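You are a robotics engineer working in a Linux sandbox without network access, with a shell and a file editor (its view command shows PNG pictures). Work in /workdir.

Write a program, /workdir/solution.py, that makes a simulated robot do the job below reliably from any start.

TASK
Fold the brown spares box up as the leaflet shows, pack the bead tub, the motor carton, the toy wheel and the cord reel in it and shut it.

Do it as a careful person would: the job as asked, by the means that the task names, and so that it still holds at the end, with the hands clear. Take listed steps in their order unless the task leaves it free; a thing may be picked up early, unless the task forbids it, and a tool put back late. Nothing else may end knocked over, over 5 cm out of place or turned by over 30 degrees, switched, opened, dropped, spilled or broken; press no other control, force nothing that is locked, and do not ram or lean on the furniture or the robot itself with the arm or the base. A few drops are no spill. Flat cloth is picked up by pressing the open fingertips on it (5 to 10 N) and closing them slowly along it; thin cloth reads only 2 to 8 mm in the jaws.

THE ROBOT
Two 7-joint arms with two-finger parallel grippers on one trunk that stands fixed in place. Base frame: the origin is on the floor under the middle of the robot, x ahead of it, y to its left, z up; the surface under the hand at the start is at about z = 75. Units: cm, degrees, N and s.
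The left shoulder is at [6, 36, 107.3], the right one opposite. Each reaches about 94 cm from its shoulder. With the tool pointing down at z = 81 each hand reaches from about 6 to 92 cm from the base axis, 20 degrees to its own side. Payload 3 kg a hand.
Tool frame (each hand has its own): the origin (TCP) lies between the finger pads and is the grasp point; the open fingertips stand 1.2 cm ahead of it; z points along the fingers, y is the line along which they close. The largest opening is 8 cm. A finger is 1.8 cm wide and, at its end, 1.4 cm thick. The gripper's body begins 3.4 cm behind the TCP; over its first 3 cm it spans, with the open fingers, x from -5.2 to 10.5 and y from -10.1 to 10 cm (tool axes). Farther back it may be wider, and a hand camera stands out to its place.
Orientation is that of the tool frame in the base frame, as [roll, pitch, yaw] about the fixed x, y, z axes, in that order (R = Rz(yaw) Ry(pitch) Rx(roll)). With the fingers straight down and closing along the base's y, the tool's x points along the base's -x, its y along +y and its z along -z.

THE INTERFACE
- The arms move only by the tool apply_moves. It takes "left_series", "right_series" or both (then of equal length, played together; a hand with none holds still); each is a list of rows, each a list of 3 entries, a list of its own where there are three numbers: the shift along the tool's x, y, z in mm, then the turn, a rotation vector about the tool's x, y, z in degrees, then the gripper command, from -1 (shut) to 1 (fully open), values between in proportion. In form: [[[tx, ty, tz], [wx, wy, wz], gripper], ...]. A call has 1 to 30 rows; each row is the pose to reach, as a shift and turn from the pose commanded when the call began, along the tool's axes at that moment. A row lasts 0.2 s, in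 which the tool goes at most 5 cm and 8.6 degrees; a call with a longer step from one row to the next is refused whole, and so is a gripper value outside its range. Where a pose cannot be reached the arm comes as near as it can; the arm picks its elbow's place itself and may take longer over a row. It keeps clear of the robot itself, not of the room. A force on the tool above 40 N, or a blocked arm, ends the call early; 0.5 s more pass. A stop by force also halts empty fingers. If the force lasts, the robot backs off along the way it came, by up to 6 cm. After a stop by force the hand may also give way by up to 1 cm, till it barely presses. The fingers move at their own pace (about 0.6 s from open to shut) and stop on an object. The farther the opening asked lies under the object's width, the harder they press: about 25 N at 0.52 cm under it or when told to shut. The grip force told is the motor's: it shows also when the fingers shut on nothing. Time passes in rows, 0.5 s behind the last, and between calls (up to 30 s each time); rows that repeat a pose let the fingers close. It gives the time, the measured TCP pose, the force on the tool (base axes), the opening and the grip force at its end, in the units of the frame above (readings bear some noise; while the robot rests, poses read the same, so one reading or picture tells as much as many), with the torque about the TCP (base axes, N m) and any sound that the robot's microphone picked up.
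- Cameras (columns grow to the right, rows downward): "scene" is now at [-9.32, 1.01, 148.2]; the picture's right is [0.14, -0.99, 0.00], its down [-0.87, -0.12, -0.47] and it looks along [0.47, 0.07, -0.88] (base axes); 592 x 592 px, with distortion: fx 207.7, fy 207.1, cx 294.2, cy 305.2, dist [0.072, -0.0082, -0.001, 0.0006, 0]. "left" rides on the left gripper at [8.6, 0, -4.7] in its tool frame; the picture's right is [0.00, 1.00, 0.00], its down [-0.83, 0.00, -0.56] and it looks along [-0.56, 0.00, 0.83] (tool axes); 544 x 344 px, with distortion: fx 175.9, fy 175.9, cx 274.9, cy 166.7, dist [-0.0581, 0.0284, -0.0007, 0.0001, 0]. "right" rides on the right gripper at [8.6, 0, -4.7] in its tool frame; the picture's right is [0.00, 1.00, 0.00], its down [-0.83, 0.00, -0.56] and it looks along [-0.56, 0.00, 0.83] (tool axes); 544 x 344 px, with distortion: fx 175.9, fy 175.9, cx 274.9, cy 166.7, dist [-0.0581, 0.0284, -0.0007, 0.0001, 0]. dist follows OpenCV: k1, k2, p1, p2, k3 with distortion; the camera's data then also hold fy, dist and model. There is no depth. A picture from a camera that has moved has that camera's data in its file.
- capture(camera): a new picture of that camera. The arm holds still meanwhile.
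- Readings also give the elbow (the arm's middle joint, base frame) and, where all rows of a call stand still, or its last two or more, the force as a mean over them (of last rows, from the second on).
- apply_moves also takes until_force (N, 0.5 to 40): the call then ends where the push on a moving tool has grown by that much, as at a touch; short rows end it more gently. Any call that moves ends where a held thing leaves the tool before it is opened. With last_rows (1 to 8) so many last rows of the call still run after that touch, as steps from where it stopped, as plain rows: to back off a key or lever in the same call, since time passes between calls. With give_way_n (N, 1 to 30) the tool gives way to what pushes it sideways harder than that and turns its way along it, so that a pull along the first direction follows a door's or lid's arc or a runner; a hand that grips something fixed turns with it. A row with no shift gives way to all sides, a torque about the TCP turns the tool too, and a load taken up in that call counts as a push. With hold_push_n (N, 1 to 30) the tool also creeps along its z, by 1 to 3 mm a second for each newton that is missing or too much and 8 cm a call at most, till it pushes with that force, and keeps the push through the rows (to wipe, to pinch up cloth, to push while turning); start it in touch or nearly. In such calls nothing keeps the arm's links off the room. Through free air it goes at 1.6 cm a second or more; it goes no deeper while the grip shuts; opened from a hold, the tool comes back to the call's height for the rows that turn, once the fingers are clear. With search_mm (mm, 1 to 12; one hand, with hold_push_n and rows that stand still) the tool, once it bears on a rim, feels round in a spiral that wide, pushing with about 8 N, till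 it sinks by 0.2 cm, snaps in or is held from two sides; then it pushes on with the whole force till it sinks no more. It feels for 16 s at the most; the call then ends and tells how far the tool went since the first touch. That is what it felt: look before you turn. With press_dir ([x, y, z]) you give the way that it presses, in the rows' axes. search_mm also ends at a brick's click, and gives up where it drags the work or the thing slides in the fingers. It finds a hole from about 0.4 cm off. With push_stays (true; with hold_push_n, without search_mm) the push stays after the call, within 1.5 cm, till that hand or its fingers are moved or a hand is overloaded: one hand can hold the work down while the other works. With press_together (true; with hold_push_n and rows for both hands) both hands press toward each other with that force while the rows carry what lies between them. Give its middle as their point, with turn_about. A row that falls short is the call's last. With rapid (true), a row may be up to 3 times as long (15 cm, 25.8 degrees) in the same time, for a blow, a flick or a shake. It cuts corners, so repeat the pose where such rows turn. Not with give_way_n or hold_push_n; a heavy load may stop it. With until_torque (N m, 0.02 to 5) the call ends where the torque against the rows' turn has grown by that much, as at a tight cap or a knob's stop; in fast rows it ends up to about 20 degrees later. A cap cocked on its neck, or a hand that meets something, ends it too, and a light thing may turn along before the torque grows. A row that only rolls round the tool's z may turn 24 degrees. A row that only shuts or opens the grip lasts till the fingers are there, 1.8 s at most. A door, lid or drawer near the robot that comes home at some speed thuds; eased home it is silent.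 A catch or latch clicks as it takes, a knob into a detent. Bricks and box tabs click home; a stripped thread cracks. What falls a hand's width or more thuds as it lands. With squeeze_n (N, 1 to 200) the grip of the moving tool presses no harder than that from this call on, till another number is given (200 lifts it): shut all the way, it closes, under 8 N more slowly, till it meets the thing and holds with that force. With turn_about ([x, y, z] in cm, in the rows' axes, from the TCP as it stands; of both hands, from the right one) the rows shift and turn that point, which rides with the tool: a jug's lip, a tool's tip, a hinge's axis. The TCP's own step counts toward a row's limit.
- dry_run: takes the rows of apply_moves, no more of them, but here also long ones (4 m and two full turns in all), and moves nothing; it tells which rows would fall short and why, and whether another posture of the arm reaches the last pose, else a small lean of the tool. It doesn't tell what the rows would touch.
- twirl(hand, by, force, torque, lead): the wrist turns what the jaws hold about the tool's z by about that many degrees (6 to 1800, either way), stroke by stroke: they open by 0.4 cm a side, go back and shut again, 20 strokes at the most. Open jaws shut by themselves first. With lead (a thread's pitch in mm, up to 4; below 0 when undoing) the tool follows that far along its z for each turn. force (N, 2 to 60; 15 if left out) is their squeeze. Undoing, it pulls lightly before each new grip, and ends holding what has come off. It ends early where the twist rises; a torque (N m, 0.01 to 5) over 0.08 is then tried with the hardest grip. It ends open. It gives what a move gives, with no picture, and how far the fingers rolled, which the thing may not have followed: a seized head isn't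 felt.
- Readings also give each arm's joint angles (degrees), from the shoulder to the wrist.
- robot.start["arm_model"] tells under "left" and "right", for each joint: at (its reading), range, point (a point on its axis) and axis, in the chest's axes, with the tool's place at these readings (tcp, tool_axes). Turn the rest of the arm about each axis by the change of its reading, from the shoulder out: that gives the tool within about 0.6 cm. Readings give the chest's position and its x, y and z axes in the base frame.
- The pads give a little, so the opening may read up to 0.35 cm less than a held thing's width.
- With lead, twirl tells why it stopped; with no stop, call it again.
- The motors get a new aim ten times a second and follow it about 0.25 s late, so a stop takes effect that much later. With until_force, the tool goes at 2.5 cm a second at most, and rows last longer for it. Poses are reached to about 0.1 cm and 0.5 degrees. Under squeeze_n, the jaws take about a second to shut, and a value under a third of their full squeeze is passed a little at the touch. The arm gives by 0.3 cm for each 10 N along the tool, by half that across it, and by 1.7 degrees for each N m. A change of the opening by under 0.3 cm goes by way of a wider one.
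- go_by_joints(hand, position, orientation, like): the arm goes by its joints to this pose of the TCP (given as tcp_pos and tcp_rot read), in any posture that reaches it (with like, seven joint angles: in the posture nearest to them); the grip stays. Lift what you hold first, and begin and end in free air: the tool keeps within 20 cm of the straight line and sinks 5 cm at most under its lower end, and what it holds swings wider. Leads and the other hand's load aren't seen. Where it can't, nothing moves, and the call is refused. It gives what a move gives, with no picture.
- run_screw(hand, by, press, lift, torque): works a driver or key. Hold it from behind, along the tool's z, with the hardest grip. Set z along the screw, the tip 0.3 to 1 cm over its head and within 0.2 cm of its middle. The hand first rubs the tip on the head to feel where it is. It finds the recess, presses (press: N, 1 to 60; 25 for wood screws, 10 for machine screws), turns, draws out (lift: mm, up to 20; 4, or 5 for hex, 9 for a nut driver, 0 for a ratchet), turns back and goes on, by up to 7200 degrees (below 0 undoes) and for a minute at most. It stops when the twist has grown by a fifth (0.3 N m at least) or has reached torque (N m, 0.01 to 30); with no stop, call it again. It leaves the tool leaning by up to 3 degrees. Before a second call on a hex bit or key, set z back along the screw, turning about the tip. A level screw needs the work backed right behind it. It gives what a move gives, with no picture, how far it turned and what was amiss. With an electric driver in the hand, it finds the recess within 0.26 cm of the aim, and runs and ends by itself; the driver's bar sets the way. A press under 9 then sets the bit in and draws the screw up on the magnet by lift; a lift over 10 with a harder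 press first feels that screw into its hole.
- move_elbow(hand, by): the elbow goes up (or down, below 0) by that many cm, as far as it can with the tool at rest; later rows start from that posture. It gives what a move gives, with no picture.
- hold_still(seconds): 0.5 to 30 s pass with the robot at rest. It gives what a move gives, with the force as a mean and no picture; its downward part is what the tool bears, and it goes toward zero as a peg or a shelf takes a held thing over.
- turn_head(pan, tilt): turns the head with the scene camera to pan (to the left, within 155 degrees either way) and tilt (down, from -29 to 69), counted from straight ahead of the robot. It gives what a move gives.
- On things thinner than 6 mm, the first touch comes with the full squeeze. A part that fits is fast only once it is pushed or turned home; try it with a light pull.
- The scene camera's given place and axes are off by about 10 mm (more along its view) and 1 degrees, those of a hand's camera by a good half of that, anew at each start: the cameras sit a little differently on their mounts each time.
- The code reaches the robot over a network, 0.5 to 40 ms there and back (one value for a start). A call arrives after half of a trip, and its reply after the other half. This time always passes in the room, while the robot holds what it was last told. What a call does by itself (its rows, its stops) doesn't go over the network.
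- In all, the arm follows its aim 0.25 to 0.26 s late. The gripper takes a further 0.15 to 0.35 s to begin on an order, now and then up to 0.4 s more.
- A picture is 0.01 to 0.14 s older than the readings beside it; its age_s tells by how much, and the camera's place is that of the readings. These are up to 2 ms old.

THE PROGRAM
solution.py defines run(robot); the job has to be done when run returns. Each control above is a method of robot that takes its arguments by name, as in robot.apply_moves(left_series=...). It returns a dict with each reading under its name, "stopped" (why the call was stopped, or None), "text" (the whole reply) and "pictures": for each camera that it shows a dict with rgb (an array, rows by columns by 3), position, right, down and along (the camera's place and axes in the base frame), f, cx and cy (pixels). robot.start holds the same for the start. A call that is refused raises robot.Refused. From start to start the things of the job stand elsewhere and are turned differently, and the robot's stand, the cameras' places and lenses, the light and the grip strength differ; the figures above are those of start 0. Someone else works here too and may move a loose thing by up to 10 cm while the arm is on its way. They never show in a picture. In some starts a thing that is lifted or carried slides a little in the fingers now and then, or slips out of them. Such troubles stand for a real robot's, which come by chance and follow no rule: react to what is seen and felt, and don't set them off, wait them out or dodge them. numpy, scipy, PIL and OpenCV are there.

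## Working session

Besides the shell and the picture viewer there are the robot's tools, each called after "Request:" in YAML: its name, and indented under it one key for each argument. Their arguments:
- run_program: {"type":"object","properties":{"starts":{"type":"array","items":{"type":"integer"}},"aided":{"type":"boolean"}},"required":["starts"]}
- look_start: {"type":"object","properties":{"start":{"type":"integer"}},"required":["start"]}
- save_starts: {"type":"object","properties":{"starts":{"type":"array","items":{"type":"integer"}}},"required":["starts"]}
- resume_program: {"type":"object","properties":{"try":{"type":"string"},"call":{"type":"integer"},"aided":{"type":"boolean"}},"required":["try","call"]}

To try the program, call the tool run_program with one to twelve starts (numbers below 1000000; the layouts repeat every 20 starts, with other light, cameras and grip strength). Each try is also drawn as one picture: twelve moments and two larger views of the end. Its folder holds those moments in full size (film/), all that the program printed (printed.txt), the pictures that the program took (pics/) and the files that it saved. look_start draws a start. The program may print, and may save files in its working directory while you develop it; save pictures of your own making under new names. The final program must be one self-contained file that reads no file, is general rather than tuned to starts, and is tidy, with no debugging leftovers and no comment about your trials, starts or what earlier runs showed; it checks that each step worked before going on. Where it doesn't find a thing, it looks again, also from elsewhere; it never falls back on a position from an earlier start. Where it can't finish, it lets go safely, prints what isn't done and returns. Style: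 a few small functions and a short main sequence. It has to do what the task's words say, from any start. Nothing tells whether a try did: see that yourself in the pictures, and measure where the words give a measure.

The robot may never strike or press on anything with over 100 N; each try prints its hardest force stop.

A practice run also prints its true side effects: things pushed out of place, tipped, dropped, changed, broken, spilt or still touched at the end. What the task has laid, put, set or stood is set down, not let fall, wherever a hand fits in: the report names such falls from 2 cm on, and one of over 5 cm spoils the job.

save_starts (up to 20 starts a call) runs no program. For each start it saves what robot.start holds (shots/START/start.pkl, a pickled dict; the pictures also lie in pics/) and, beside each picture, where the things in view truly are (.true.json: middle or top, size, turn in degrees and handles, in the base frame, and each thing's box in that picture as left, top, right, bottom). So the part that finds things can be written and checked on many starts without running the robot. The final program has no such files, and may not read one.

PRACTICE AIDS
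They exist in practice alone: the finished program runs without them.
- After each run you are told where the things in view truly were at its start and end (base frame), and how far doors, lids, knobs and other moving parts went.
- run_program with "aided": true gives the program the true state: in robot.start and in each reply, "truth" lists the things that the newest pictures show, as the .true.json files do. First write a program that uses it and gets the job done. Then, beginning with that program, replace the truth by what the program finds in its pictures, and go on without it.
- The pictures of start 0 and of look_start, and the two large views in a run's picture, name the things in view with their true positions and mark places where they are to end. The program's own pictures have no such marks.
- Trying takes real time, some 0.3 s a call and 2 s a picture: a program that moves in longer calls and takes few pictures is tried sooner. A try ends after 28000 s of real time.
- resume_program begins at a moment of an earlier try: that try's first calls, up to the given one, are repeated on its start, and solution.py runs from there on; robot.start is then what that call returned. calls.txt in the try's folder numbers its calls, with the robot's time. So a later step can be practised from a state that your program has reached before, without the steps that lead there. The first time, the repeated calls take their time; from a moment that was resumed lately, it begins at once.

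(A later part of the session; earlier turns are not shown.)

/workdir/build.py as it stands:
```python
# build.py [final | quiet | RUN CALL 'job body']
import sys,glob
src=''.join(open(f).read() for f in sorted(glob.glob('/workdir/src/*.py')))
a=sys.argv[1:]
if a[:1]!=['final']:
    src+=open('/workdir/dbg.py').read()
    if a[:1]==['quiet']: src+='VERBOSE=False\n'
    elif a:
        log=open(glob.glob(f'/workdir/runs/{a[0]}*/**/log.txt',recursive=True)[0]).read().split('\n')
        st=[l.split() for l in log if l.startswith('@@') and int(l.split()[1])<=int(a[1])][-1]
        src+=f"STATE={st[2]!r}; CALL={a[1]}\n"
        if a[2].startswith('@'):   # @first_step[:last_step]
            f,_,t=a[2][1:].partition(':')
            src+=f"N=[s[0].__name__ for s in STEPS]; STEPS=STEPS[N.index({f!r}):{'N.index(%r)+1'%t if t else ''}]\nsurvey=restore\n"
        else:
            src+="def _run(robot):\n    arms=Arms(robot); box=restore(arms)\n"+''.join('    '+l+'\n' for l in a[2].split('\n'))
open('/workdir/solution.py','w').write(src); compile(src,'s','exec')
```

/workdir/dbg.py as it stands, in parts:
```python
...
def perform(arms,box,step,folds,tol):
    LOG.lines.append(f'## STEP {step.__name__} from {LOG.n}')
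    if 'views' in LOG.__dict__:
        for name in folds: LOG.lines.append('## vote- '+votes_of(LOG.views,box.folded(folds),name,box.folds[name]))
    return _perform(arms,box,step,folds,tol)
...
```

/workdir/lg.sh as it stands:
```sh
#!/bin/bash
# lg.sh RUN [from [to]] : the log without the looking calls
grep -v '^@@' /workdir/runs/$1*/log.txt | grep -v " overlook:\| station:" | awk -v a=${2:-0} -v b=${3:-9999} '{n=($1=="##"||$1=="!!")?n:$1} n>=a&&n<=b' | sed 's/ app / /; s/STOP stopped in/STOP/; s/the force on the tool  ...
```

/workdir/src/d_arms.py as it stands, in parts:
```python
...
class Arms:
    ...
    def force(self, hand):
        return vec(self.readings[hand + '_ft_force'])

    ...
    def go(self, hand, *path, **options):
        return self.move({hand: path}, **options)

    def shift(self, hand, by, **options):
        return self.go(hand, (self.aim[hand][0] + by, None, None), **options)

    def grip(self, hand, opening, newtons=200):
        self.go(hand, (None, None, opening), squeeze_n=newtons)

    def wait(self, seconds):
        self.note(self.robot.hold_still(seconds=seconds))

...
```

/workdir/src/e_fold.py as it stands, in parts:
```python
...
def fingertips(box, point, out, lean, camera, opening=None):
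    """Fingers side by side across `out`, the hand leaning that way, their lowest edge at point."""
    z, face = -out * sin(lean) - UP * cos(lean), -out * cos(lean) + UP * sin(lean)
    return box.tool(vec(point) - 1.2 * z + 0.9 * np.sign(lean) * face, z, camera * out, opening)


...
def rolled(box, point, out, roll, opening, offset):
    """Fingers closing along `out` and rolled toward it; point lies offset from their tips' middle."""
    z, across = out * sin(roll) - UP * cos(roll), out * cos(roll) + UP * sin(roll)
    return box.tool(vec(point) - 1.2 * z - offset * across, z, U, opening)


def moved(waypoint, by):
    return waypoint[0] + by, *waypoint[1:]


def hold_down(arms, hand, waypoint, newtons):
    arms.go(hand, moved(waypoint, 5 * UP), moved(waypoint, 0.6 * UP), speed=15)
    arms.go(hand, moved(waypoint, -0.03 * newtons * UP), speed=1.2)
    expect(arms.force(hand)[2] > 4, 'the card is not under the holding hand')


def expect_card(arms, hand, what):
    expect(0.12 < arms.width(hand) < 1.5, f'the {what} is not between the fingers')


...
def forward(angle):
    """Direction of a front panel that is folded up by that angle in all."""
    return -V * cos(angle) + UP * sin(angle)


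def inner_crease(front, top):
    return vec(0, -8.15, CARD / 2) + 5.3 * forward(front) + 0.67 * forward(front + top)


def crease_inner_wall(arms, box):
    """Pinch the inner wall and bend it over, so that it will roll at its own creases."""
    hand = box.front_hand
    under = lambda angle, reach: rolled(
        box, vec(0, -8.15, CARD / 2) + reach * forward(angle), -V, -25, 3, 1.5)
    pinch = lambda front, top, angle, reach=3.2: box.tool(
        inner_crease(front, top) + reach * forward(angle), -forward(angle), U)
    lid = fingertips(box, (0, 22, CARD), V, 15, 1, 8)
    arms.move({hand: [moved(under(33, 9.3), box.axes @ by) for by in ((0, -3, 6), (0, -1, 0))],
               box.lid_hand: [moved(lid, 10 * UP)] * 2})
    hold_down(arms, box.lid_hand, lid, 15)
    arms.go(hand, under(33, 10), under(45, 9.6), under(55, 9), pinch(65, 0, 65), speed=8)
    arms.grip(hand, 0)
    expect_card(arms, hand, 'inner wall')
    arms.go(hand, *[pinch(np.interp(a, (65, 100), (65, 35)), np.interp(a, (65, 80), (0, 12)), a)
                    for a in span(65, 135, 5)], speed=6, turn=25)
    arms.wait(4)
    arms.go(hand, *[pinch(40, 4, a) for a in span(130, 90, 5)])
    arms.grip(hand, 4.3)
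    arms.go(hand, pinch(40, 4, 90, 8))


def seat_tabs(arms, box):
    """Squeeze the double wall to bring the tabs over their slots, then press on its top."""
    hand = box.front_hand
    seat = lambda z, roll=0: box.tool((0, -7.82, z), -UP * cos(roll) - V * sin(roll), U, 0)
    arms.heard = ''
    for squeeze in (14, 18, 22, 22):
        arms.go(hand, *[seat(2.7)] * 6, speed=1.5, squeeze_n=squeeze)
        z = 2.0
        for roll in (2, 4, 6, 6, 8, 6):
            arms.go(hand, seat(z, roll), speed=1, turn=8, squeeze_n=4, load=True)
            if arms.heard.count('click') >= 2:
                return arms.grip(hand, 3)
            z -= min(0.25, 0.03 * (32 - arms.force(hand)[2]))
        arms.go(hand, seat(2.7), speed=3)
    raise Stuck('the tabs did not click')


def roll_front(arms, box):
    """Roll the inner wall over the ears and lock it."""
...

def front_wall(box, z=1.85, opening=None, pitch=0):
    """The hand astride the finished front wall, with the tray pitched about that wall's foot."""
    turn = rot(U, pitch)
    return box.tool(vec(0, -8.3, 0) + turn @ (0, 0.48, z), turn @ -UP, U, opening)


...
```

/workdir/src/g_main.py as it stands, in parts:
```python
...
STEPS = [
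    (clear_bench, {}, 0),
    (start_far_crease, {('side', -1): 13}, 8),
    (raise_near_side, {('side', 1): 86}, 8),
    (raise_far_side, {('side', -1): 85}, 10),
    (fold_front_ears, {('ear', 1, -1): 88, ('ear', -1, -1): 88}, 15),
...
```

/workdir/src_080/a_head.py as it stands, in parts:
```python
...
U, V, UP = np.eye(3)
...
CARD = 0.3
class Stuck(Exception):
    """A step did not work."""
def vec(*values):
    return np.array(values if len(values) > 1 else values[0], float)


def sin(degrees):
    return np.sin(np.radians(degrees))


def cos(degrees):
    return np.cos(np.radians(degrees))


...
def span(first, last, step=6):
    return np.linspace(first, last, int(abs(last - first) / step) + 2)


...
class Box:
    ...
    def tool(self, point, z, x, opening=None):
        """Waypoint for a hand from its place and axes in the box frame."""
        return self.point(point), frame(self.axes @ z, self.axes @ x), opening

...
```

```bash
cd /workdir && W=170 ./lg.sh 094; for r in runs/08[68]* runs/091*; do echo $r; grep "seat_tabs" $r/log.txt | sed 's/box=[^ ]*//; s/\[[-0-9,]*\]$//; s/seat_tabs:[0-9]* app//; s/HEARD.*click.*click.*/CC/; s/HEARD.*click.*/C/; s/  */ /g' | cut -c5-60 | tr '\n' '|'; echo; done
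```

```text
281 _run:1281 L[ 0. -8. 2.6]f9w1.56 BW=-0 FL=0 FW=90 IW=123 LFE=90 LID=-0 LW=1 RFE=90 RS=88 RW=0 WT=47 box=[48.2,6.3,75.1],-177,0 carton=[59.1,53.0,76.3],0 reel=[43.2,-49
282 _run:1284 L[ 0. -8. 2.5]f10w0.98 WT=56 box=[48.2,6.1,75.2],-176,0 [52,25,-19,140,28,18,11]
283 _run:1287 L[ 0. -7.9 2.5]f20w0.89 IW=120 WT=59 box=[48.3,5.9,75.1],-176,0 [54,26,-21,140,26,19,14]
284 _run:1287 L[-0. -7.9 2.5]f27w0.94 IW=118 WT=61.5 [56,26,-23,139,24,20,16]
285 _run:1287 L[-0. -7.9 2.4]f34w0.99 IW=115 WT=65.1 [59,27,-25,138,21,21,18]
286 _run:1287 L[-0. -7.9 2.4]f34w0.99 WT=66.3 [59,27,-26,138,21,21,19]
287 _run:1287 L[-0. -7.9 2.4]f34w1.04 IW=111 WT=68.9 [61,28,-27,138,20,22,21]
288 _run:1287 L[-0.1 -7.9 2.4]f33w1.04 WT=69.2 box=[48.3,5.9,75.2],-176,0 [60,28,-27,138,20,21,20]
289 _run:1292 L[-0. -7.9 2.5]f6w0.91 IW=114 WT=66.2 [52,26,-19,140,27,17,12]
290 _run:1284 L[-0. -7.9 2.5]f6w0.90 WT=66.1 [52,26,-19,140,27,17,12]
291 _run:1287 L[-0. -7.8 2.4]f19w0.91 WT=67.0 box=[48.3,5.9,75.1],-176,0 [54,26,-21,140,25,18,14]
292 _run:1287 L[-0. -7.8 2.4]f26w0.97 IW=107 WT=73.4 [56,27,-23,139,23,19,17]
293 _run:1287 L[-0. -7.8 2.3]f29w1.03 IW=100 WT=80.0 HEARD click, click [58,27,-25,138,21,20,19]
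294 _run:1290 L[ 0. -8. 3.6]f1w3.05 WT=79.1 box=[48.2,5.9,75.2],-176,0 [53,24,-21,140,25,19,13]
runs/086_start101
L[-0.1 -7.9 3.2]f11w0.89 IW=121 WT=58 |L[-0. -7.9 2.5]f13w0.96 |L[-0.1 -7.9 2.5]f17w0.99 IW=119 WT=61 |L[-0.1 -7.8 2.4]f23w1.05 IW=114 WT=66 |L[-0.1 -7.8 2.4]f27w1.06 IW=111 WT=69 |L[-0.1 -7.8 2.3]f29w1.12 IW=101 WT=80 CC|L[ 0. -7.8 2.6]f1w1.01 |L[ 0. -7.8 2.6]f1w3.02 |
runs/086_start103
L[-0.1 -7.8 3.3]f15w0.90 WT=60 |L[-0.1 -7.8 2.5]f13w0.91 |L[-0.1 -7.8 2.5]f17w1.01 IW=117 WT=62 |L[-0.1 -7.8 2.5]f23w1.04 IW=114 WT=66 |L[-0.2 -7.8 2.3]f25w1.09 IW=105 WT=76 |L[-0.2 -7.8 2.3]f36w1.10 IW=100 WT=80 CC|L[-0.1 -7.8 2.6]f1w0.94 |L[-0.1 -7.8 2.6]f1w3.02 WT=78 |
runs/086_start105
L[-0.1 -7.8 3.3]f14w0.90 IW=121 WT=58 |L[-0.1 -7.8 2.5]f13w1.01 |L[-0.1 -7.9 2.5]f18w1.00 IW=118 WT=61 |L[-0.2 -7.7 2.4]f22w1.04 IW=112 WT=68 |L[-0.2 -7.7 2.3]f26w1.08 IW=101 WT=80 CC|L[ 0. -7.8 2.6]f1w0.94 |L[ 0. -7.8 2.6]f0w3.02 WT=78 |
runs/086_start106
R[-0.1 -7.8 3.2]f14w0.88 IW=120 WT=59 |R[-0. -7.9 2.5]f17w0.99 |R[-0.1 -7.7 2.4]f22w1.00 IW=117 WT=63 |R[-0.1 -7.7 2.4]f24w1.07 IW=108 WT=72 |R[-0.1 -7.7 2.3]f29w1.09 IW=100 WT=80 CC|R[-0. -7.7 2.5]f1w0.99 |R[-0. -7.7 2.6]f1w2.97 WT=78 |
runs/086_start107

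runs/086_start122
L[-0.1 -7.9 3.2]f12w0.88 BW=-1 IW=120 WT=59 |L[-0.1 -7.8 2.5]f11w0.96 |L[-0.1 -7.8 2.4]f18w0.97 IW=117 WT=62 |L[-0.1 -7.7 2.4]f23w1.00 IW=112 WT=68 |L[-0.1 -7.7 2.3]f28w1.07 IW=99 WT=81 CC|L[-0. -7.8 2.7]f1w1.02 |L[-0. -7.8 2.7]f1w3.00 |
runs/088_start108
L[-0.1 -7.9 3.3]f16w0.91 WT=58 |L[-0.1 -7.8 2.5]f12w0.99 IW=120 |L[-0.1 -7.8 2.5]f17w0.99 IW=118 WT=61 |L[-0.1 -7.8 2.4]f22w1.06 IW=110 WT=70 |L[-0.1 -7.8 2.3]f27w1.12 IW=100 WT=80 CC|L[ 0. -7.8 2.6]f0w1.00 |L[ 0. -7.8 2.6]f1w3.01 |
runs/088_start110
L[-0.1 -7.9 3.2]f12w0.92 IW=121 WT=58 |L[-0.1 -7.8 2.5]f13w0.94 |L[-0.1 -7.8 2.4]f17w0.99 IW=117 WT=62 |L[-0.1 -7.8 2.4]f23w1.05 IW=112 WT=68 |L[-0.1 -7.8 2.3]f28w1.11 IW=100 WT=80 CC|L[-0. -7.8 2.5]f1w0.98 |L[-0. -7.8 2.5]f1w3.03 WT=78 |
runs/088_start113
L[-0.1 -7.8 3.3]f12w0.91 IW=121 WT=59 |L[-0. -7.7 2.5]f12w0.98 |L[-0.1 -7.7 2.5]f15w0.99 IW=119 WT=61 |L[-0.1 -7.7 2.4]f18w1.02 IW=115 WT=65 |L[-0.1 -7.7 2.4]f25w1.03 IW=111 WT=69 |L[-0.1 -7.7 2.3]f27w1.11 IW=101 WT=80 CC|L[-0. -7.8 2.5]f1w1.00 WT=78 |L[-0.1 -7.8 2.6]f1w3.03 |
runs/088_start114
L[-0.1 -7.9 3.3]f15w0.92 IW=121 WT=57 |L[-0.1 -7.9 2.5]f11w1.06 |L[-0.1 -7.9 2.5]f15w0.97 IW=119 WT=61 |L[-0.1 -7.8 2.4]f22w1.06 IW=114 WT=66 |L[-0.2 -7.8 2.3]f27w1.11 IW=105 WT=75 |L[-0.1 -7.8 2.3]f29w1.11 IW=100 WT=81 CC|L[-0. -7.8 2.6]f1w0.92 |L[-0. -7.8 2.6]f2w3.02 WT=79 |
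runs/088_start118
L[-0.2 -8. 3.3]f13w0.94 WT=57 |L[-0.1 -7.9 2.5]f12w1.04 IW=120 |L[-0.1 -7.9 2.5]f13w1.01 IW=118 WT=61 |L[-0.2 -7.8 2.4]f21w1.06 IW=113 WT=66 |L[-0.2 -7.8 2.3]f26w1.06 IW=106 WT=74 |L[-0.2 -7.8 2.3]f29w1.07 IW=101 WT=80 CC|L[-0.1 -7.8 2.6]f1w0.92 WT=78 |L[-0.1 -7.8 2.6]f1w3.06 |
runs/088_start127
L[-0.1 -8. 3.2]f12w0.93 IW=121 WT=57 |L[-0.1 -7.9 2.5]f12w1.01 |L[-0.1 -7.9 2.5]f16w1.00 IW=118 WT=61 |L[-0.1 -7.9 2.4]f18w1.04 IW=114 WT=66 |L[-0.1 -7.9 2.4]f24w1.07 IW=111 WT=69 |L[-0.2 -7.8 2.3]f31w1.10 IW=101 WT=80 CC|L[-0.1 -7.8 2.4]f0w0.94 WT=78 |L[-0.1 -7.8 2.4]f1w3.03 |
runs/091_start120
L[-0.1 -7.9 3.2]f15w0.86 IW=121 WT=59 |L[-0.2 -7.9 3. ]f28w0.90 |L[-0.2 -7.9 2.9]f29w0.96 IW=119 WT=60.3 |L[-0.2 -7.8 2.5]f3w1.09 IW=117 WT=62.3 STOP stopped in r|
runs/091_start131
R[ 0. -7.8 3.1]f10w0.89 IW=120 WT=59 |R[ 0. -7.8 2.5]f15w0.93 |R[-0. -7.7 2.5]f16w1.01 IW=117 WT=63.1 |R[-0. -7.7 2.4]f22w1.00 IW=113 WT=67.2 |R[-0.1 -7.7 2.3]f26w1.06 IW=101 WT=79.2 |R[-0.1 -7.7 2.3]f30w1.10 WT=80.6 CC|R[-0.1 -7.7 2.3]f0w3.01 WT=79.6 |
runs/091_start134

runs/091_start138
L[-0.2 -8. 3.4]f13w0.91 IW=121 WT=57 |L[-0. -7.8 2.5]f13w1.09 |L[-0.1 -7.8 2.5]f16w1.00 IW=119 WT=60.1 |L[-0.2 -7.8 2.4]f21w1.05 IW=114 WT=66.0 |L[-0.2 -7.8 2.4]f23w1.06 IW=111 WT=69.4 |L[-0.2 -7.8 2.3]f28w1.07 IW=104 WT=76.6 |L[-0.2 -7.7 2.3]f29w1.19 IW=99 WT=80.4 CC|L[-0.2 -7.7 2.3]f1w3.02 WT=79.5 |
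runs/091_start139
L[-0.2 -7.8 3.2]f10w0.94 WT=57 |L[-0.1 -7.7 2.5]f9w1.03 IW=120 |L[-0.1 -7.8 2.5]f19w0.92 IW=118 WT=61.0 |L[-0.1 -7.7 2.4]f25w0.99 IW=111 WT=68.8 |L[-0.1 -7.7 2.3]f31w1.05 IW=100 WT=79.8 CC|L[-0.2 -7.7 2.3]f1w3.04 WT=78.9 |
```

```bash
cd /workdir && W=200 ./lg.sh 091_start120 262 330 | cut -c1-190 | head -50
```

```text
267 crease_inner_wall:728 L[ -0.1 -16.4 7. ]f1w3.04 R[ 0.1 21.6 11.6]f1w7.96 [6,13,10,147,63,24,-40] [9,9,15,144,29,25,-96]
268 crease_inner_wall:730 R[-0.1 21.4 2.1]f1w7.96 [7,26,18,140,33,12,-103]
269 crease_inner_wall:730 R[-0.1 21.5 1.7]f13w7.95 [7,27,18,140,34,11,-103]
270 crease_inner_wall:731 L[ 0.1 -12.1 8.6]f1w3.04 FW=55 box=[48.2,5.9,75.2],-177,0 [10,12,13,146,62,23,-33]
271 crease_inner_wall:732 L[ 0.1 -12.2 8.5]f1w0.27 BW=1 FW=61 box=[48.2,5.9,75.3],-177,1 [10,12,13,146,62,22,-33]
272 crease_inner_wall:734 L[ -0. -10.7 6. ]f3w0.27 FW=38 IW=85 WT=12 box=[48.3,5.9,75.1],-177,0 [58,30,-22,124,-26,61,59]
273 crease_inner_wall:736 hol 
274 crease_inner_wall:737 L[ -0.1 -12.6 7.2]f1w0.27 FW=41 IW=47 WT=2 box=[48.3,5.8,75.2],-177,0 [33,14,-9,147,5,20,22]
275 crease_inner_wall:738 L[ -0. -12.7 7.2]f1w4.27 FW=39 box=[48.3,5.8,75.1],-177,0 [33,14,-9,147,5,20,22]
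276 crease_inner_wall:739 L[ -0.2 -12.7 12. ]f1w4.27 box=[48.3,5.8,75.2],-177,0 [34,6,-10,147,2,28,25]
277 roll_front:774 L[ 0. -18.9 7.4]f1w4.27 box=[48.3,5.8,75.1],-177,0 [23,11,-7,149,58,24,-36]
278 roll_front:775 L[-0.1 -7.6 6. ]f4w4.27 FW=90 IW=94 LFE=90 RFE=90 WT=10 [31,18,0,142,58,18,-22]
279 roll_front:775 L[-0.1 -7.4 3.9]f15w1.58 IW=125 WT=39 box=[48.3,5.8,75.2],-177,0 [54,24,-21,140,26,19,13]
280 roll_front:776 R[ 0.1 21.6 4.2]f1w7.96 IW=123 WT=47 box=[48.3,5.9,75.2],-177,0 [7,22,18,142,32,14,-101]
281 seat_tabs:748 L[-0.1 -7.9 3.2]f15w0.86 IW=121 WT=59 [52,24,-20,140,27,19,12]
282 seat_tabs:751 L[-0.2 -7.9 3. ]f28w0.90 box=[48.3,5.9,75.1],-177,0 [54,25,-22,139,25,20,14]
283 seat_tabs:751 L[-0.2 -7.9 2.9]f29w0.96 IW=119 WT=60.3 [57,26,-24,139,23,20,16]
284 seat_tabs:751 L[-0.2 -7.8 2.5]f3w1.09 IW=117 WT=62.3 STOP row 2 (left hand): the force on the tool passed its limit at 40 N (the readings are from after the stop); the commanded pose is 
!! a hand met something
```

```bash
cd /workdir && grep -v '^@@' runs/091_start120/log.txt | awk '/a hand met/{f=1} f' | grep -v " overlook:\| station:" | sed 's/ app / /; s/  */ /g' | cut -c1-170 | head -36
```

```text
!! a hand met something
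```

```bash
cd /workdir && tail -5 runs/091_start120/log.txt | cut -c1-200; tail -12 runs/091_start120/printed.txt | cut -c1-250; grep -v '^@@' runs/080_start100/log.txt | awk '/a hand met/{f=1} f' | grep -v " overlook:\| station:" | sed 's/ app / /; s/  */ /g' | cut -c1-170 | head -30
```

```text
281 seat_tabs:748 app L[-0.1 -7.9 3.2]f15w0.86 IW=121 WT=59   [52,24,-20,140,27,19,12]
282 seat_tabs:751 app L[-0.2 -7.9 3. ]f28w0.90 box=[48.3,5.9,75.1],-177,0   [54,25,-22,139,25,20,14]
283 seat_tabs:751 app L[-0.2 -7.9 2.9]f29w0.96 IW=119 WT=60.3   [57,26,-24,139,23,20,16]
284 seat_tabs:751 app L[-0.2 -7.8 2.5]f3w1.09 IW=117 WT=62.3  STOP stopped in row 2 (left hand): the force on the tool passed its limit at 40 N (the readings are from after the stop); the commanded po
!! a hand met something
  File "solution.py", line 417, in move
    stopped = self.note(self.robot.apply_moves(**series, **options), paths)
                        ~~~~~~~~~~~~~~~~~~~~~~^^^^^^^^^^^^^^^^^^^^^
  File "solution.py", line 1203, in call
    line=f"{s.n} {f.f_code.co_name}:{f.f_lineno} {name[:3]} {' '.join(info.split())} {s.state()} {'HEARD'+heard if heard else ''} {'STOP '+r['stopped'][:110 if 'limit' not in r['stopped'] else 330] if r.get('stopped') else ''}"
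                                                                                      ~~~~~~~^^
  File "solution.py", line 1192, in state
    new=' '.join(f'{k}={v}' for k,v in sorted(out.items()) if s.shown.get(k)!=v and not (v.lstrip('-').isdigit() and k in s.shown and abs(int(v)-int(s.shown[k]))<2))
  File "solution.py", line 1192, in <genexpr>
    new=' '.join(f'{k}={v}' for k,v in sorted(out.items()) if s.shown.get(k)!=v and not (v.lstrip('-').isdigit() and k in s.shown and abs(int(v)-int(s.shown[k]))<2))
                                                                                                                                                 ~~~^^^^^^^^^^^^
ValueError: invalid literal for int() with base 10: '62.3'
!! a hand met something
266 let_go:524 L[-0.3 -7.5 2.4]f5w3.31 IW=100 WT=65 [59,28,-26,138,20,21,19]
267 let_go:525 L[-0.1 -7.3 7.2]f1w3.31 FW=88 LID=2 WT=51 box=[48.2,6.6,78.6],-177,8 [65,20,-32,140,13,27,25]
268 let_go:524 R[-0. 21.4 4.2]f1w7.99 [9,22,16,141,33,15,-101]
269 let_go:525 R[ 0. 22.7 9. ]f1w7.99 LS=88 [8,13,15,144,31,21,-99]
270 let_go:527 L[-0.1 -7.3 22. ]f1w3.30 R[ 0.1 22.6 21.9]f1w7.99 IW=95 WT=48 box=[48.2,8.2,90.5],-177,30 [70,-3,-40,137,-9,48,40] [8,-6,13,143,24,41,-90]
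## 276 at [47.4 11.9 3.7] e[-0.2 -0.1 0.7] sh0.98 FW112/50 WT-42/39 IW-47/71
277 crease_inner_wall:710 L[ 0. -16. 7.1]f1w3.02 R[ 0. 21.4 11.8]f1w7.99 [8,10,2,150,62,27,-45] [9,12,22,140,23,23,-85]
278 crease_inner_wall:712 R[ 0.2 21.4 2.3]f1w7.99 [9,28,21,138,22,10,-88]
279 crease_inner_wall:712 R[ 0. 21.4 1.7]f11w7.98 box=[47.6,12.0,75.2],-177,0 [9,30,21,137,22,10,-88]
280 crease_inner_wall:713 L[ 0.1 -12. 8.5]f1w3.02 [11,9,4,150,62,26,-39]
281 crease_inner_wall:714 L[ 0.1 -12. 8.5]f1w0.00 [11,9,4,150,62,26,-39]
!! the inner wall is not between the fingers
282 let_go:524 L[ 0.1 -12. 8.4]f1w1.98 [11,9,4,150,62,26,-39]
283 let_go:525 L[ 0. -14.1 13. ]f1w1.98 [9,0,2,153,52,32,-31]
284 let_go:524 R[ 0. 21.4 1.7]f11w7.98 [10,30,21,137,22,10,-88]
285 let_go:525 R[-0.1 22.7 6. ]f1w7.99 [8,21,21,140,24,15,-89]
286 let_go:527 L[ 0.1 -14.1 21.9]f1w1.98 R[ 0.2 22.7 21.9]f1w7.99 [6,-14,1,153,38,43,-17] [6,-3,22,140,24,39,-84]
## 292 at [47.6 11.9 3.5] e[-0. -0.1 0.5] sh0.95 FW111/50 WT-52/39 IW-59/71
293 crease_inner_wall:710 L[ -0. -16.1 7. ]f0w2.99 R[ 0. 21.4 11.7]f1w7.99 [14,11,-5,149,63,29,-46] [1,13,29,141,19,22,-82]
294 crease_inner_wall:712 R[-0. 21.4 2.4]f1w7.99 [6,29,23,138,16,10,-83]
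295 crease_inner_wall:712 R[-0.1 21.4 1.7]f14w8.02 box=[47.6,12.0,75.1],-177,0 [6,30,23,138,16,9,-83]
296 crease_inner_wall:713 L[ 0.1 -12. 8.5]f1w2.99 [17,9,-2,149,62,27,-39]
297 crease_inner_wall:714 L[ -0. -12. 8.5]f1w0.00 [17,9,-2,149,62,27,-39]
!! the inner wall is not between the fingers
298 let_go:524 L[ 0. -12. 8.5]f1w1.98 [17,9,-2,149,62,27,-39]
299 let_go:525 L[ 0.1 -14.2 13. ]f1w1.98 [15,0,-5,152,51,32,-31]
300 let_go:524 R[-0.1 21.4 1.7]f13w8.02 [6,30,23,138,16,9,-83]
301 let_go:525 R[-0.1 22.8 6.1]f0w8.00 box=[47.6,12.0,75.2],-177,0 [2,22,26,140,17,14,-84]
302 let_go:527 L[ -0.2 -14.1 22. ]f1w1.98 R[ 0.2 22.7 21.9]f2w8.00 [12,-14,-5,152,36,43,-16] [-2,-3,30,140,24,39,-84]
```

```bash
cd /workdir && python3 - <<'E'
s=open('src/e_fold.py').read()
a=s.index('def crease_inner_wall'); b=s.index('def front_wall')
s=s[:a]+'''def crease_inner_wall(arms, box):
    """Pinch the inner wall and bend it over, so that it will roll at its own creases."""
    hand = box.front_hand
    under = lambda angle, reach: rolled(
        box, vec(0, -8.15, CARD / 2) + reach * forward(angle), -V, -25, 3, 1.5)
    pinch = lambda front, top, angle, reach=3.2: box.tool(
        inner_crease(front, top) + reach * forward(angle), -forward(angle), U)
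    arms.go(hand, *[moved(under(33, 9.3), box.axes @ by) for by in ((0, -3, 6), (0, -1, 0))])
    arms.go(hand, under(33, 10), under(45, 9.6), under(55, 9), pinch(65, 0, 65), speed=8)
    arms.grip(hand, 0)
    expect_card(arms, hand, 'inner wall')
    arms.go(hand, *[pinch(np.interp(a, (65, 100), (65, 35)), np.interp(a, (65, 80), (0, 12)), a)
                    for a in span(65, 135, 5)], speed=6, turn=25)
    box.folds |= {'front': 40, 'top': 2, 'inner': 47}
    arms.wait(4)
    arms.go(hand, *[pinch(40, 4, a) for a in span(130, 90, 5)])
    arms.grip(hand, 4.3)
    arms.go(hand, pinch(40, 4, 90, 8))


def seat_tabs(arms, box):
    """Squeeze the double wall to bring the tabs over their slots, then press on its top."""
    hand = box.front_hand
    seat = lambda z, roll=0, opening=0: box.tool(
        (0, -7.82, z), -UP * cos(roll) - V * sin(roll), U, opening)
    arms.heard = ''
    arms.go(hand, seat(2.6, 0, 1.5), speed=1.5)
    for squeeze in (14, 18, 22, 22):
        arms.go(hand, *[seat(2.6)] * 8, speed=1.5, squeeze_n=squeeze, exact=False)
        z = 2.0
        for roll in (2, 4, 6, 6, 8, 6):
            with suppress(Stuck):
                arms.go(hand, seat(z, roll), speed=1, turn=8, squeeze_n=4, load=True)
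            if arms.heard.count('click') >= 2:
                return arms.go(hand, *[(None, None, 3)] * 4, seat(4, 0, 3), speed=4, squeeze_n=200)
            z -= min(0.25, 0.03 * (32 - arms.force(hand)[2]))
    raise Stuck('the tabs did not click')


def roll_front(arms, box):
    """Roll the inner wall over the ears and lock it, also if it has sprung out of an earlier roll."""
    hand, gap = box.front_hand, 4.3
    first, upright, least_top = (160, 200, 39) if box.folds['top'] > 20 else (85, 160, 0)

    def tuck(angle):
        front = np.interp(angle, (first, upright), (40, 90))
        top = max(np.interp(angle, (85, 160, 200, 265), (3, 8, 13, 70)), least_top)
        roll, normal = np.interp(angle, (190, 240), (-20, 0)), forward(angle - 90)
        point = inner_crease(front, top) + 3.5 * forward(angle) + normal * CARD / 2
        if angle < 200:
            point += 0.7 * abs(normal @ forward(roll)) * normal
            return rolled(box, point, -V, roll, gap, -gap / 2 - 0.7)
        opening = min(gap, (point[1] + 8.35) / cos(roll))
        return rolled(box, point, -V, roll, opening, -opening / 2)

    hold_down(arms, box.lid_hand, fingertips(box, (0, 22, CARD), V, 15, 1, 8), 15)
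    if box.folds['inner'] < 25:
        crease_inner_wall(arms, box)
    arms.go(hand, *[moved(tuck(first), box.axes @ (0, -2, z)) for z in (5, 0)], speed=15)
    arms.go(hand, *map(tuck, span(first, 265, 4)), speed=5)
    box.folds |= {'front': 50, 'top': 39, 'inner': 71}
    arms.shift(box.lid_hand, 3 * UP)
    seat_tabs(arms, box)


'''+s[b:]
open('src/e_fold.py','w').write(s)
E
grep -n "STEP roll_front\|STEP raise_back" runs/091_start120/log.txt
cat > /tmp/body.txt <<'E'
global seat_tabs
real=seat_tabs
def fake(arms,box):
    global seat_tabs
    seat_tabs=real
    arms.go(box.front_hand,box.tool((0,-7.82,2.6),-UP,U,1.1),speed=1.5); arms.wait(15)
    raise Stuck('test')
seat_tabs=fake
perform(arms,box,*[s for s in STEPS if s[0]==roll_front][0])
E
python3 build.py 091_start120 266 "$(cat /tmp/body.txt)"
```

```text
348:## STEP roll_front from 266
```

Request:
resume_program:
  try: "091_start120"
  call: 266
  aided: true

```text
start 120: the program ran to its end; ended at 570 s after 52 calls; force stops 0; side effects: none; picture: runs/095_start120/film.png
truly, at the start (base frame, cm): brown spares box middle [47.1, 7.1, 75.1], turned -147.0 degrees; bead tub middle [51.6, 43.5, 76.3], turned 126.0 degrees; brown spares box inside top [47.2, 7.0, 75.3], turned -147.0 degrees; motor carton middle [50.9, 32.9, 76.3], turned -175.0 degrees; toy wheel middle [58.0, -34.1, 76.0], turned 44.0 degrees; cord reel middle [36.0, -24.1, 76.3], turned 169.0 degrees; brown spares box left front ear middle [50.8, 22.3, 75.1], turned to -0.0 degrees (shut 90.0, open 0.0); brown spares box inner wall middle [38.0, 21.2, 75.1], turned to -0.0 degrees (shut 90.0, open 0.0); brown spares box right lid wing middle [50.1, -16.5, 75.1], turned to 0.0 degrees (shut 90.0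, open 0.0); brown spares box wall top middle [39.6, 18.7, 75.1], turned to -0.0 degrees (shut 90.0, open 0.0); brown spares box front wall middle [41.2, 16.2, 75.1], turned to -0.0 degrees (shut 90.0, open 0.0); brown spares box right back ear middle [43.4, -8.0, 75.1], turned to 0.0 degrees (shut 90.0, open 0.0); brown spares box lid middle [58.5, -10.7, 75.1], turned to 0.0 degrees (shut 90.0, open 0.0); brown spares box lid flap middle [63.9, -18.9, 75.1], turned to 0.0 degrees (shut 90.0, open 0.0); brown spares box back wall middle [53.0, -2.0, 75.1], turned to -0.0 degrees (shut 90.0, open 0.0); brown spares box left side middle [56.6, 13.2, 75.1], turned to -0.0 degrees (shut 90.0, open 0.0)
truly, at the end (base frame, cm): brown spares box middle [48.2, 5.1, 75.2], turned -177.0 degrees; bead tub middle [50.9, 49.2, 76.3], turned 126.0 degrees; brown spares box inside top [48.2, 5.0, 75.3], turned -177.0 degrees; motor carton middle [59.1, 53.0, 76.3], turned -175.0 degrees; toy wheel middle [58.8, -49.0, 76.0], turned 44.0 degrees; cord reel middle [43.2, -49.1, 76.3], turned 172.0 degrees; brown spares box wall top middle [47.7, 13.0, 80.5], turned to 78.5 degrees (shut 90.0, open 0.0); brown spares box inner wall middle [47.8, 12.6, 78.0], turned to 100.6 degrees (shut 90.0, open 0.0); brown spares box front wall middle [47.7, 13.3, 77.8], turned to 89.6 degrees (shut 90.0, open 0.0); brown spares box right front ear middle [42.0, 12.6, 77.9], turned to 89.6 degrees (shut 90.0, open 0.0); brown spares box lid middle [49.5, -16.0, 75.1], turned to 0.2 degrees (shut 90.0, open 0.0); brown spares box right lid wing middle [39.2, -16.9, 75.2], turned to 0.5 degrees (shut 90.0, open 0.0); brown spares box lid flap middle [50.0, -25.8, 75.2], turned to 0.1 degrees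 (shut 90.0, open 0.0); brown spares box right side middle [39.5, 4.6, 77.8], turned to 88.8 degrees (shut 90.0, open 0.0); brown spares box left side middle [56.9, 5.6, 77.8], turned to 88.8 degrees (shut 90.0, open 0.0); brown spares box right back ear middle [42.9, -3.1, 77.9], turned to 87.8 degrees (shut 90.0, open 0.0)
truly, parts that move: brown spares box left front ear turns from 90 (shut) to 0 (open) degrees: -0 at the start, -13.3 to 148.8 on the way, 89.6 at the end; brown spares box inner wall turns from 90 (shut) to 0 (open) degrees: -0 at the start, -0 to 125.3 on the way, 100.6 at the end; brown spares box right lid wing turns from 90 (shut) to 0 (open) degrees: 0 at the start, 0 to 0.6 on the way, 0.5 at the end; brown spares box wall top turns from 90 (shut) to 0 (open) degrees: -0 at the start, -0.2 to 79.5 on the way, 78.5 at the end; brown spares box front wall turns from 90 (shut) to 0 (open) degrees: -0 at the start, -1.6 to 90.6 on the way, 89.6 at the end; brown spares box right back ear turns from 90 (shut) to 0 (open) degrees: 0 at the start, -24.3 to 149.8 on the way, 87.8 at the end; brown spares box lid turns from 90 (shut) to 0 (open) degrees: 0 at the start, -0.1 to 0.8 on the way, 0.2 at the end; brown spares box lid flap turns from 90 (shut) to 0 (open) degrees: 0 at the start, 0 to 0.1 on the way, 0.1 at the end
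282 !! test
293 at [48.1  5.   3.1] e[-0.1 -0.1  0.1] sh0.95 FW52/52 WT68/30 IW93/67
318 at [48.2  5.1  3.3] e[0.  0.  0.3] sh0.99 FW89/90 WT79/78 IW100/101
```

```bash
cd /workdir && W=150 ./lg.sh 095 | sed 's/\[[-0-9,]*\] *\(\[[-0-9,]*\]\)*$//'
```

```text
## STEP roll_front from 266
267 roll_front:778 R[-0.1 21.1 2.3]f1w7.97 BW=0 FL=0 FW=39 IW=1 LBE=88 LFE=88 LID=-0 LS=85 LW=1 RBE=88 RFE=89 RS=87 RW=0 WT=1 box=[48.2,5.9,75.1],-177
268 roll_front:778 R[ 0. 21.3 1.7]f9w7.94 
269 crease_inner_wall:730 L[ -0.1 -16.2 7. ]f1w2.99 box=[48.2,5.9,75.2],-177,0 
270 crease_inner_wall:731 L[ 0.1 -12. 8.4]f1w3.00 FW=55 
271 crease_inner_wall:732 L[ 0.1 -12.1 8.4]f2w0.24 FW=62 box=[48.2,5.9,75.3],-177,1 
272 crease_inner_wall:734 L[ 0.1 -10.9 6. ]f3w0.24 FW=38 IW=84 WT=12 box=[48.2,6.0,75.1],-177,0 
273 crease_inner_wall:737 hol IW=86 
274 crease_inner_wall:738 L[ 0.1 -12.8 7.3]f1w0.24 IW=49 WT=2 box=[48.1,5.9,75.4],-177,1 
275 crease_inner_wall:739 L[ 0.2 -12.8 7.3]f0w4.26 box=[48.1,5.9,75.2],-177,0 
276 crease_inner_wall:740 L[ 0.2 -12.7 12.1]f1w4.26 
277 roll_front:781 L[ 0.1 -19. 7.5]f1w4.26 
278 roll_front:782 L[ 0. -7.7 6.1]f4w4.27 FW=90 IW=92 LFE=90 WT=10 box=[48.1,5.9,75.1],-177,0 
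279 roll_front:782 L[ 0. -7.5 3.9]f13w1.64 IW=125 WT=38 box=[48.1,5.9,75.2],-177,0 
280 roll_front:784 R[ 0.3 21.1 4.2]f1w7.95 IW=123 WT=45 
281 fake:1288 L[ 0.1 -8. 2.9]f6w1.23 WT=52 box=[48.1,6.1,75.1],-177,0 
282 fake:1288 hol IW=120 WT=55 
!! test
283 let_go:524 L[ 0.1 -8. 2.7]f1w4.65 FW=66 IW=79 LFE=88 WT=32 box=[48.0,6.4,75.1],-177,0 
284 let_go:525 L[-0. -8. 7.6]f0w4.65 FW=52 IW=67 WT=30 box=[48.2,5.1,75.2],-177,0 
285 let_go:524 R[ 0.3 21.1 4.2]f1w7.95 
286 let_go:525 R[ 0. 22.6 9.1]f1w7.95 
287 let_go:527 L[-0.1 -7.7 22.1]f1w4.65 R[ 0. 22.6 22. ]f2w7.95 
## 293 at [48.1 5. 3.1] e[-0.1 -0.1 0.1] sh0.95 FW52/52 WT68/30 IW93/67
## vote+ front:82/0.96
## vote+ top:346/0.86
## vote+ inner:37/0.27
294 roll_front:778 R[-0.3 21.5 2.4]f1w7.95 
295 roll_front:778 R[-0. 21.5 1.7]f12w7.95 box=[48.2,5.1,75.1],-177,0 
296 roll_front:781 L[ 0. -14.3 5.6]f1w4.25 IW=70 box=[48.2,5.1,75.2],-177,0 
297 roll_front:782 L[-0. -7.6 3.7]f8w1.36 FW=90 IW=118 LFE=90 WT=53 box=[48.2,5.0,75.1],-177,0 
298 roll_front:784 R[ 0. 21.6 4.2]f1w7.96 
299 seat_tabs:749 L[-0. -7.9 2.7]f2w1.08 IW=124 box=[48.2,5.1,75.2],-177,0 
300 seat_tabs:751 L[-0. -7.9 2.6]f1w0.89 IW=120 WT=59 box=[48.2,5.0,75.2],-177,0 
301 seat_tabs:755 L[-0. -7.8 2.6]f12w0.89 box=[48.2,5.0,75.1],-177,0 
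302 seat_tabs:755 L[-0. -7.8 2.6]f21w0.94 WT=60.2 
303 seat_tabs:755 L[-0.1 -7.8 2.5]f28w1.02 WT=60.8 
304 seat_tabs:755 L[-0.1 -7.8 2.5]f33w1.02 IW=118 WT=61.2 
305 seat_tabs:755 L[-0.1 -7.8 2.5]f33w1.06 IW=116 WT=63.5 
306 seat_tabs:755 L[-0.1 -7.7 2.3]f26w1.24 IW=103 WT=76.5 box=[48.2,5.0,75.2],-177,0 
307 seat_tabs:751 L[ 0.1 -7.8 2.5]f1w0.91 IW=108 WT=72.3 box=[48.1,5.0,75.3],-176,1 
308 seat_tabs:755 L[-0.1 -7.7 2.3]f10w0.96 WT=72.7 box=[48.3,4.9,75.1],-177,0 
309 seat_tabs:755 L[-0.1 -7.7 2.3]f15w0.97 IW=106 WT=73.7 
310 seat_tabs:755 L[-0.1 -7.7 2.3]f20w1.03 IW=103 WT=77.2 
311 seat_tabs:755 L[-0.2 -7.7 2.3]f27w1.04 IW=101 WT=79.5 HEARD click, click 
312 seat_tabs:757 L[-0.1 -7.8 4.1]f1w2.96 WT=78.5 box=[48.2,5.1,75.2],-177,0 
## 318 at [48.2 5.1 3.3] e[0. 0. 0.3] sh0.99 FW89/90 WT79/78 IW100/101
## vote+ front:3256/0.99
## vote+ top:238/1.00
## vote+ inner:0/-1.00
```

```bash
cd /workdir && cp -r src src_095 && python3 build.py quiet
```

```text
(no output)
```

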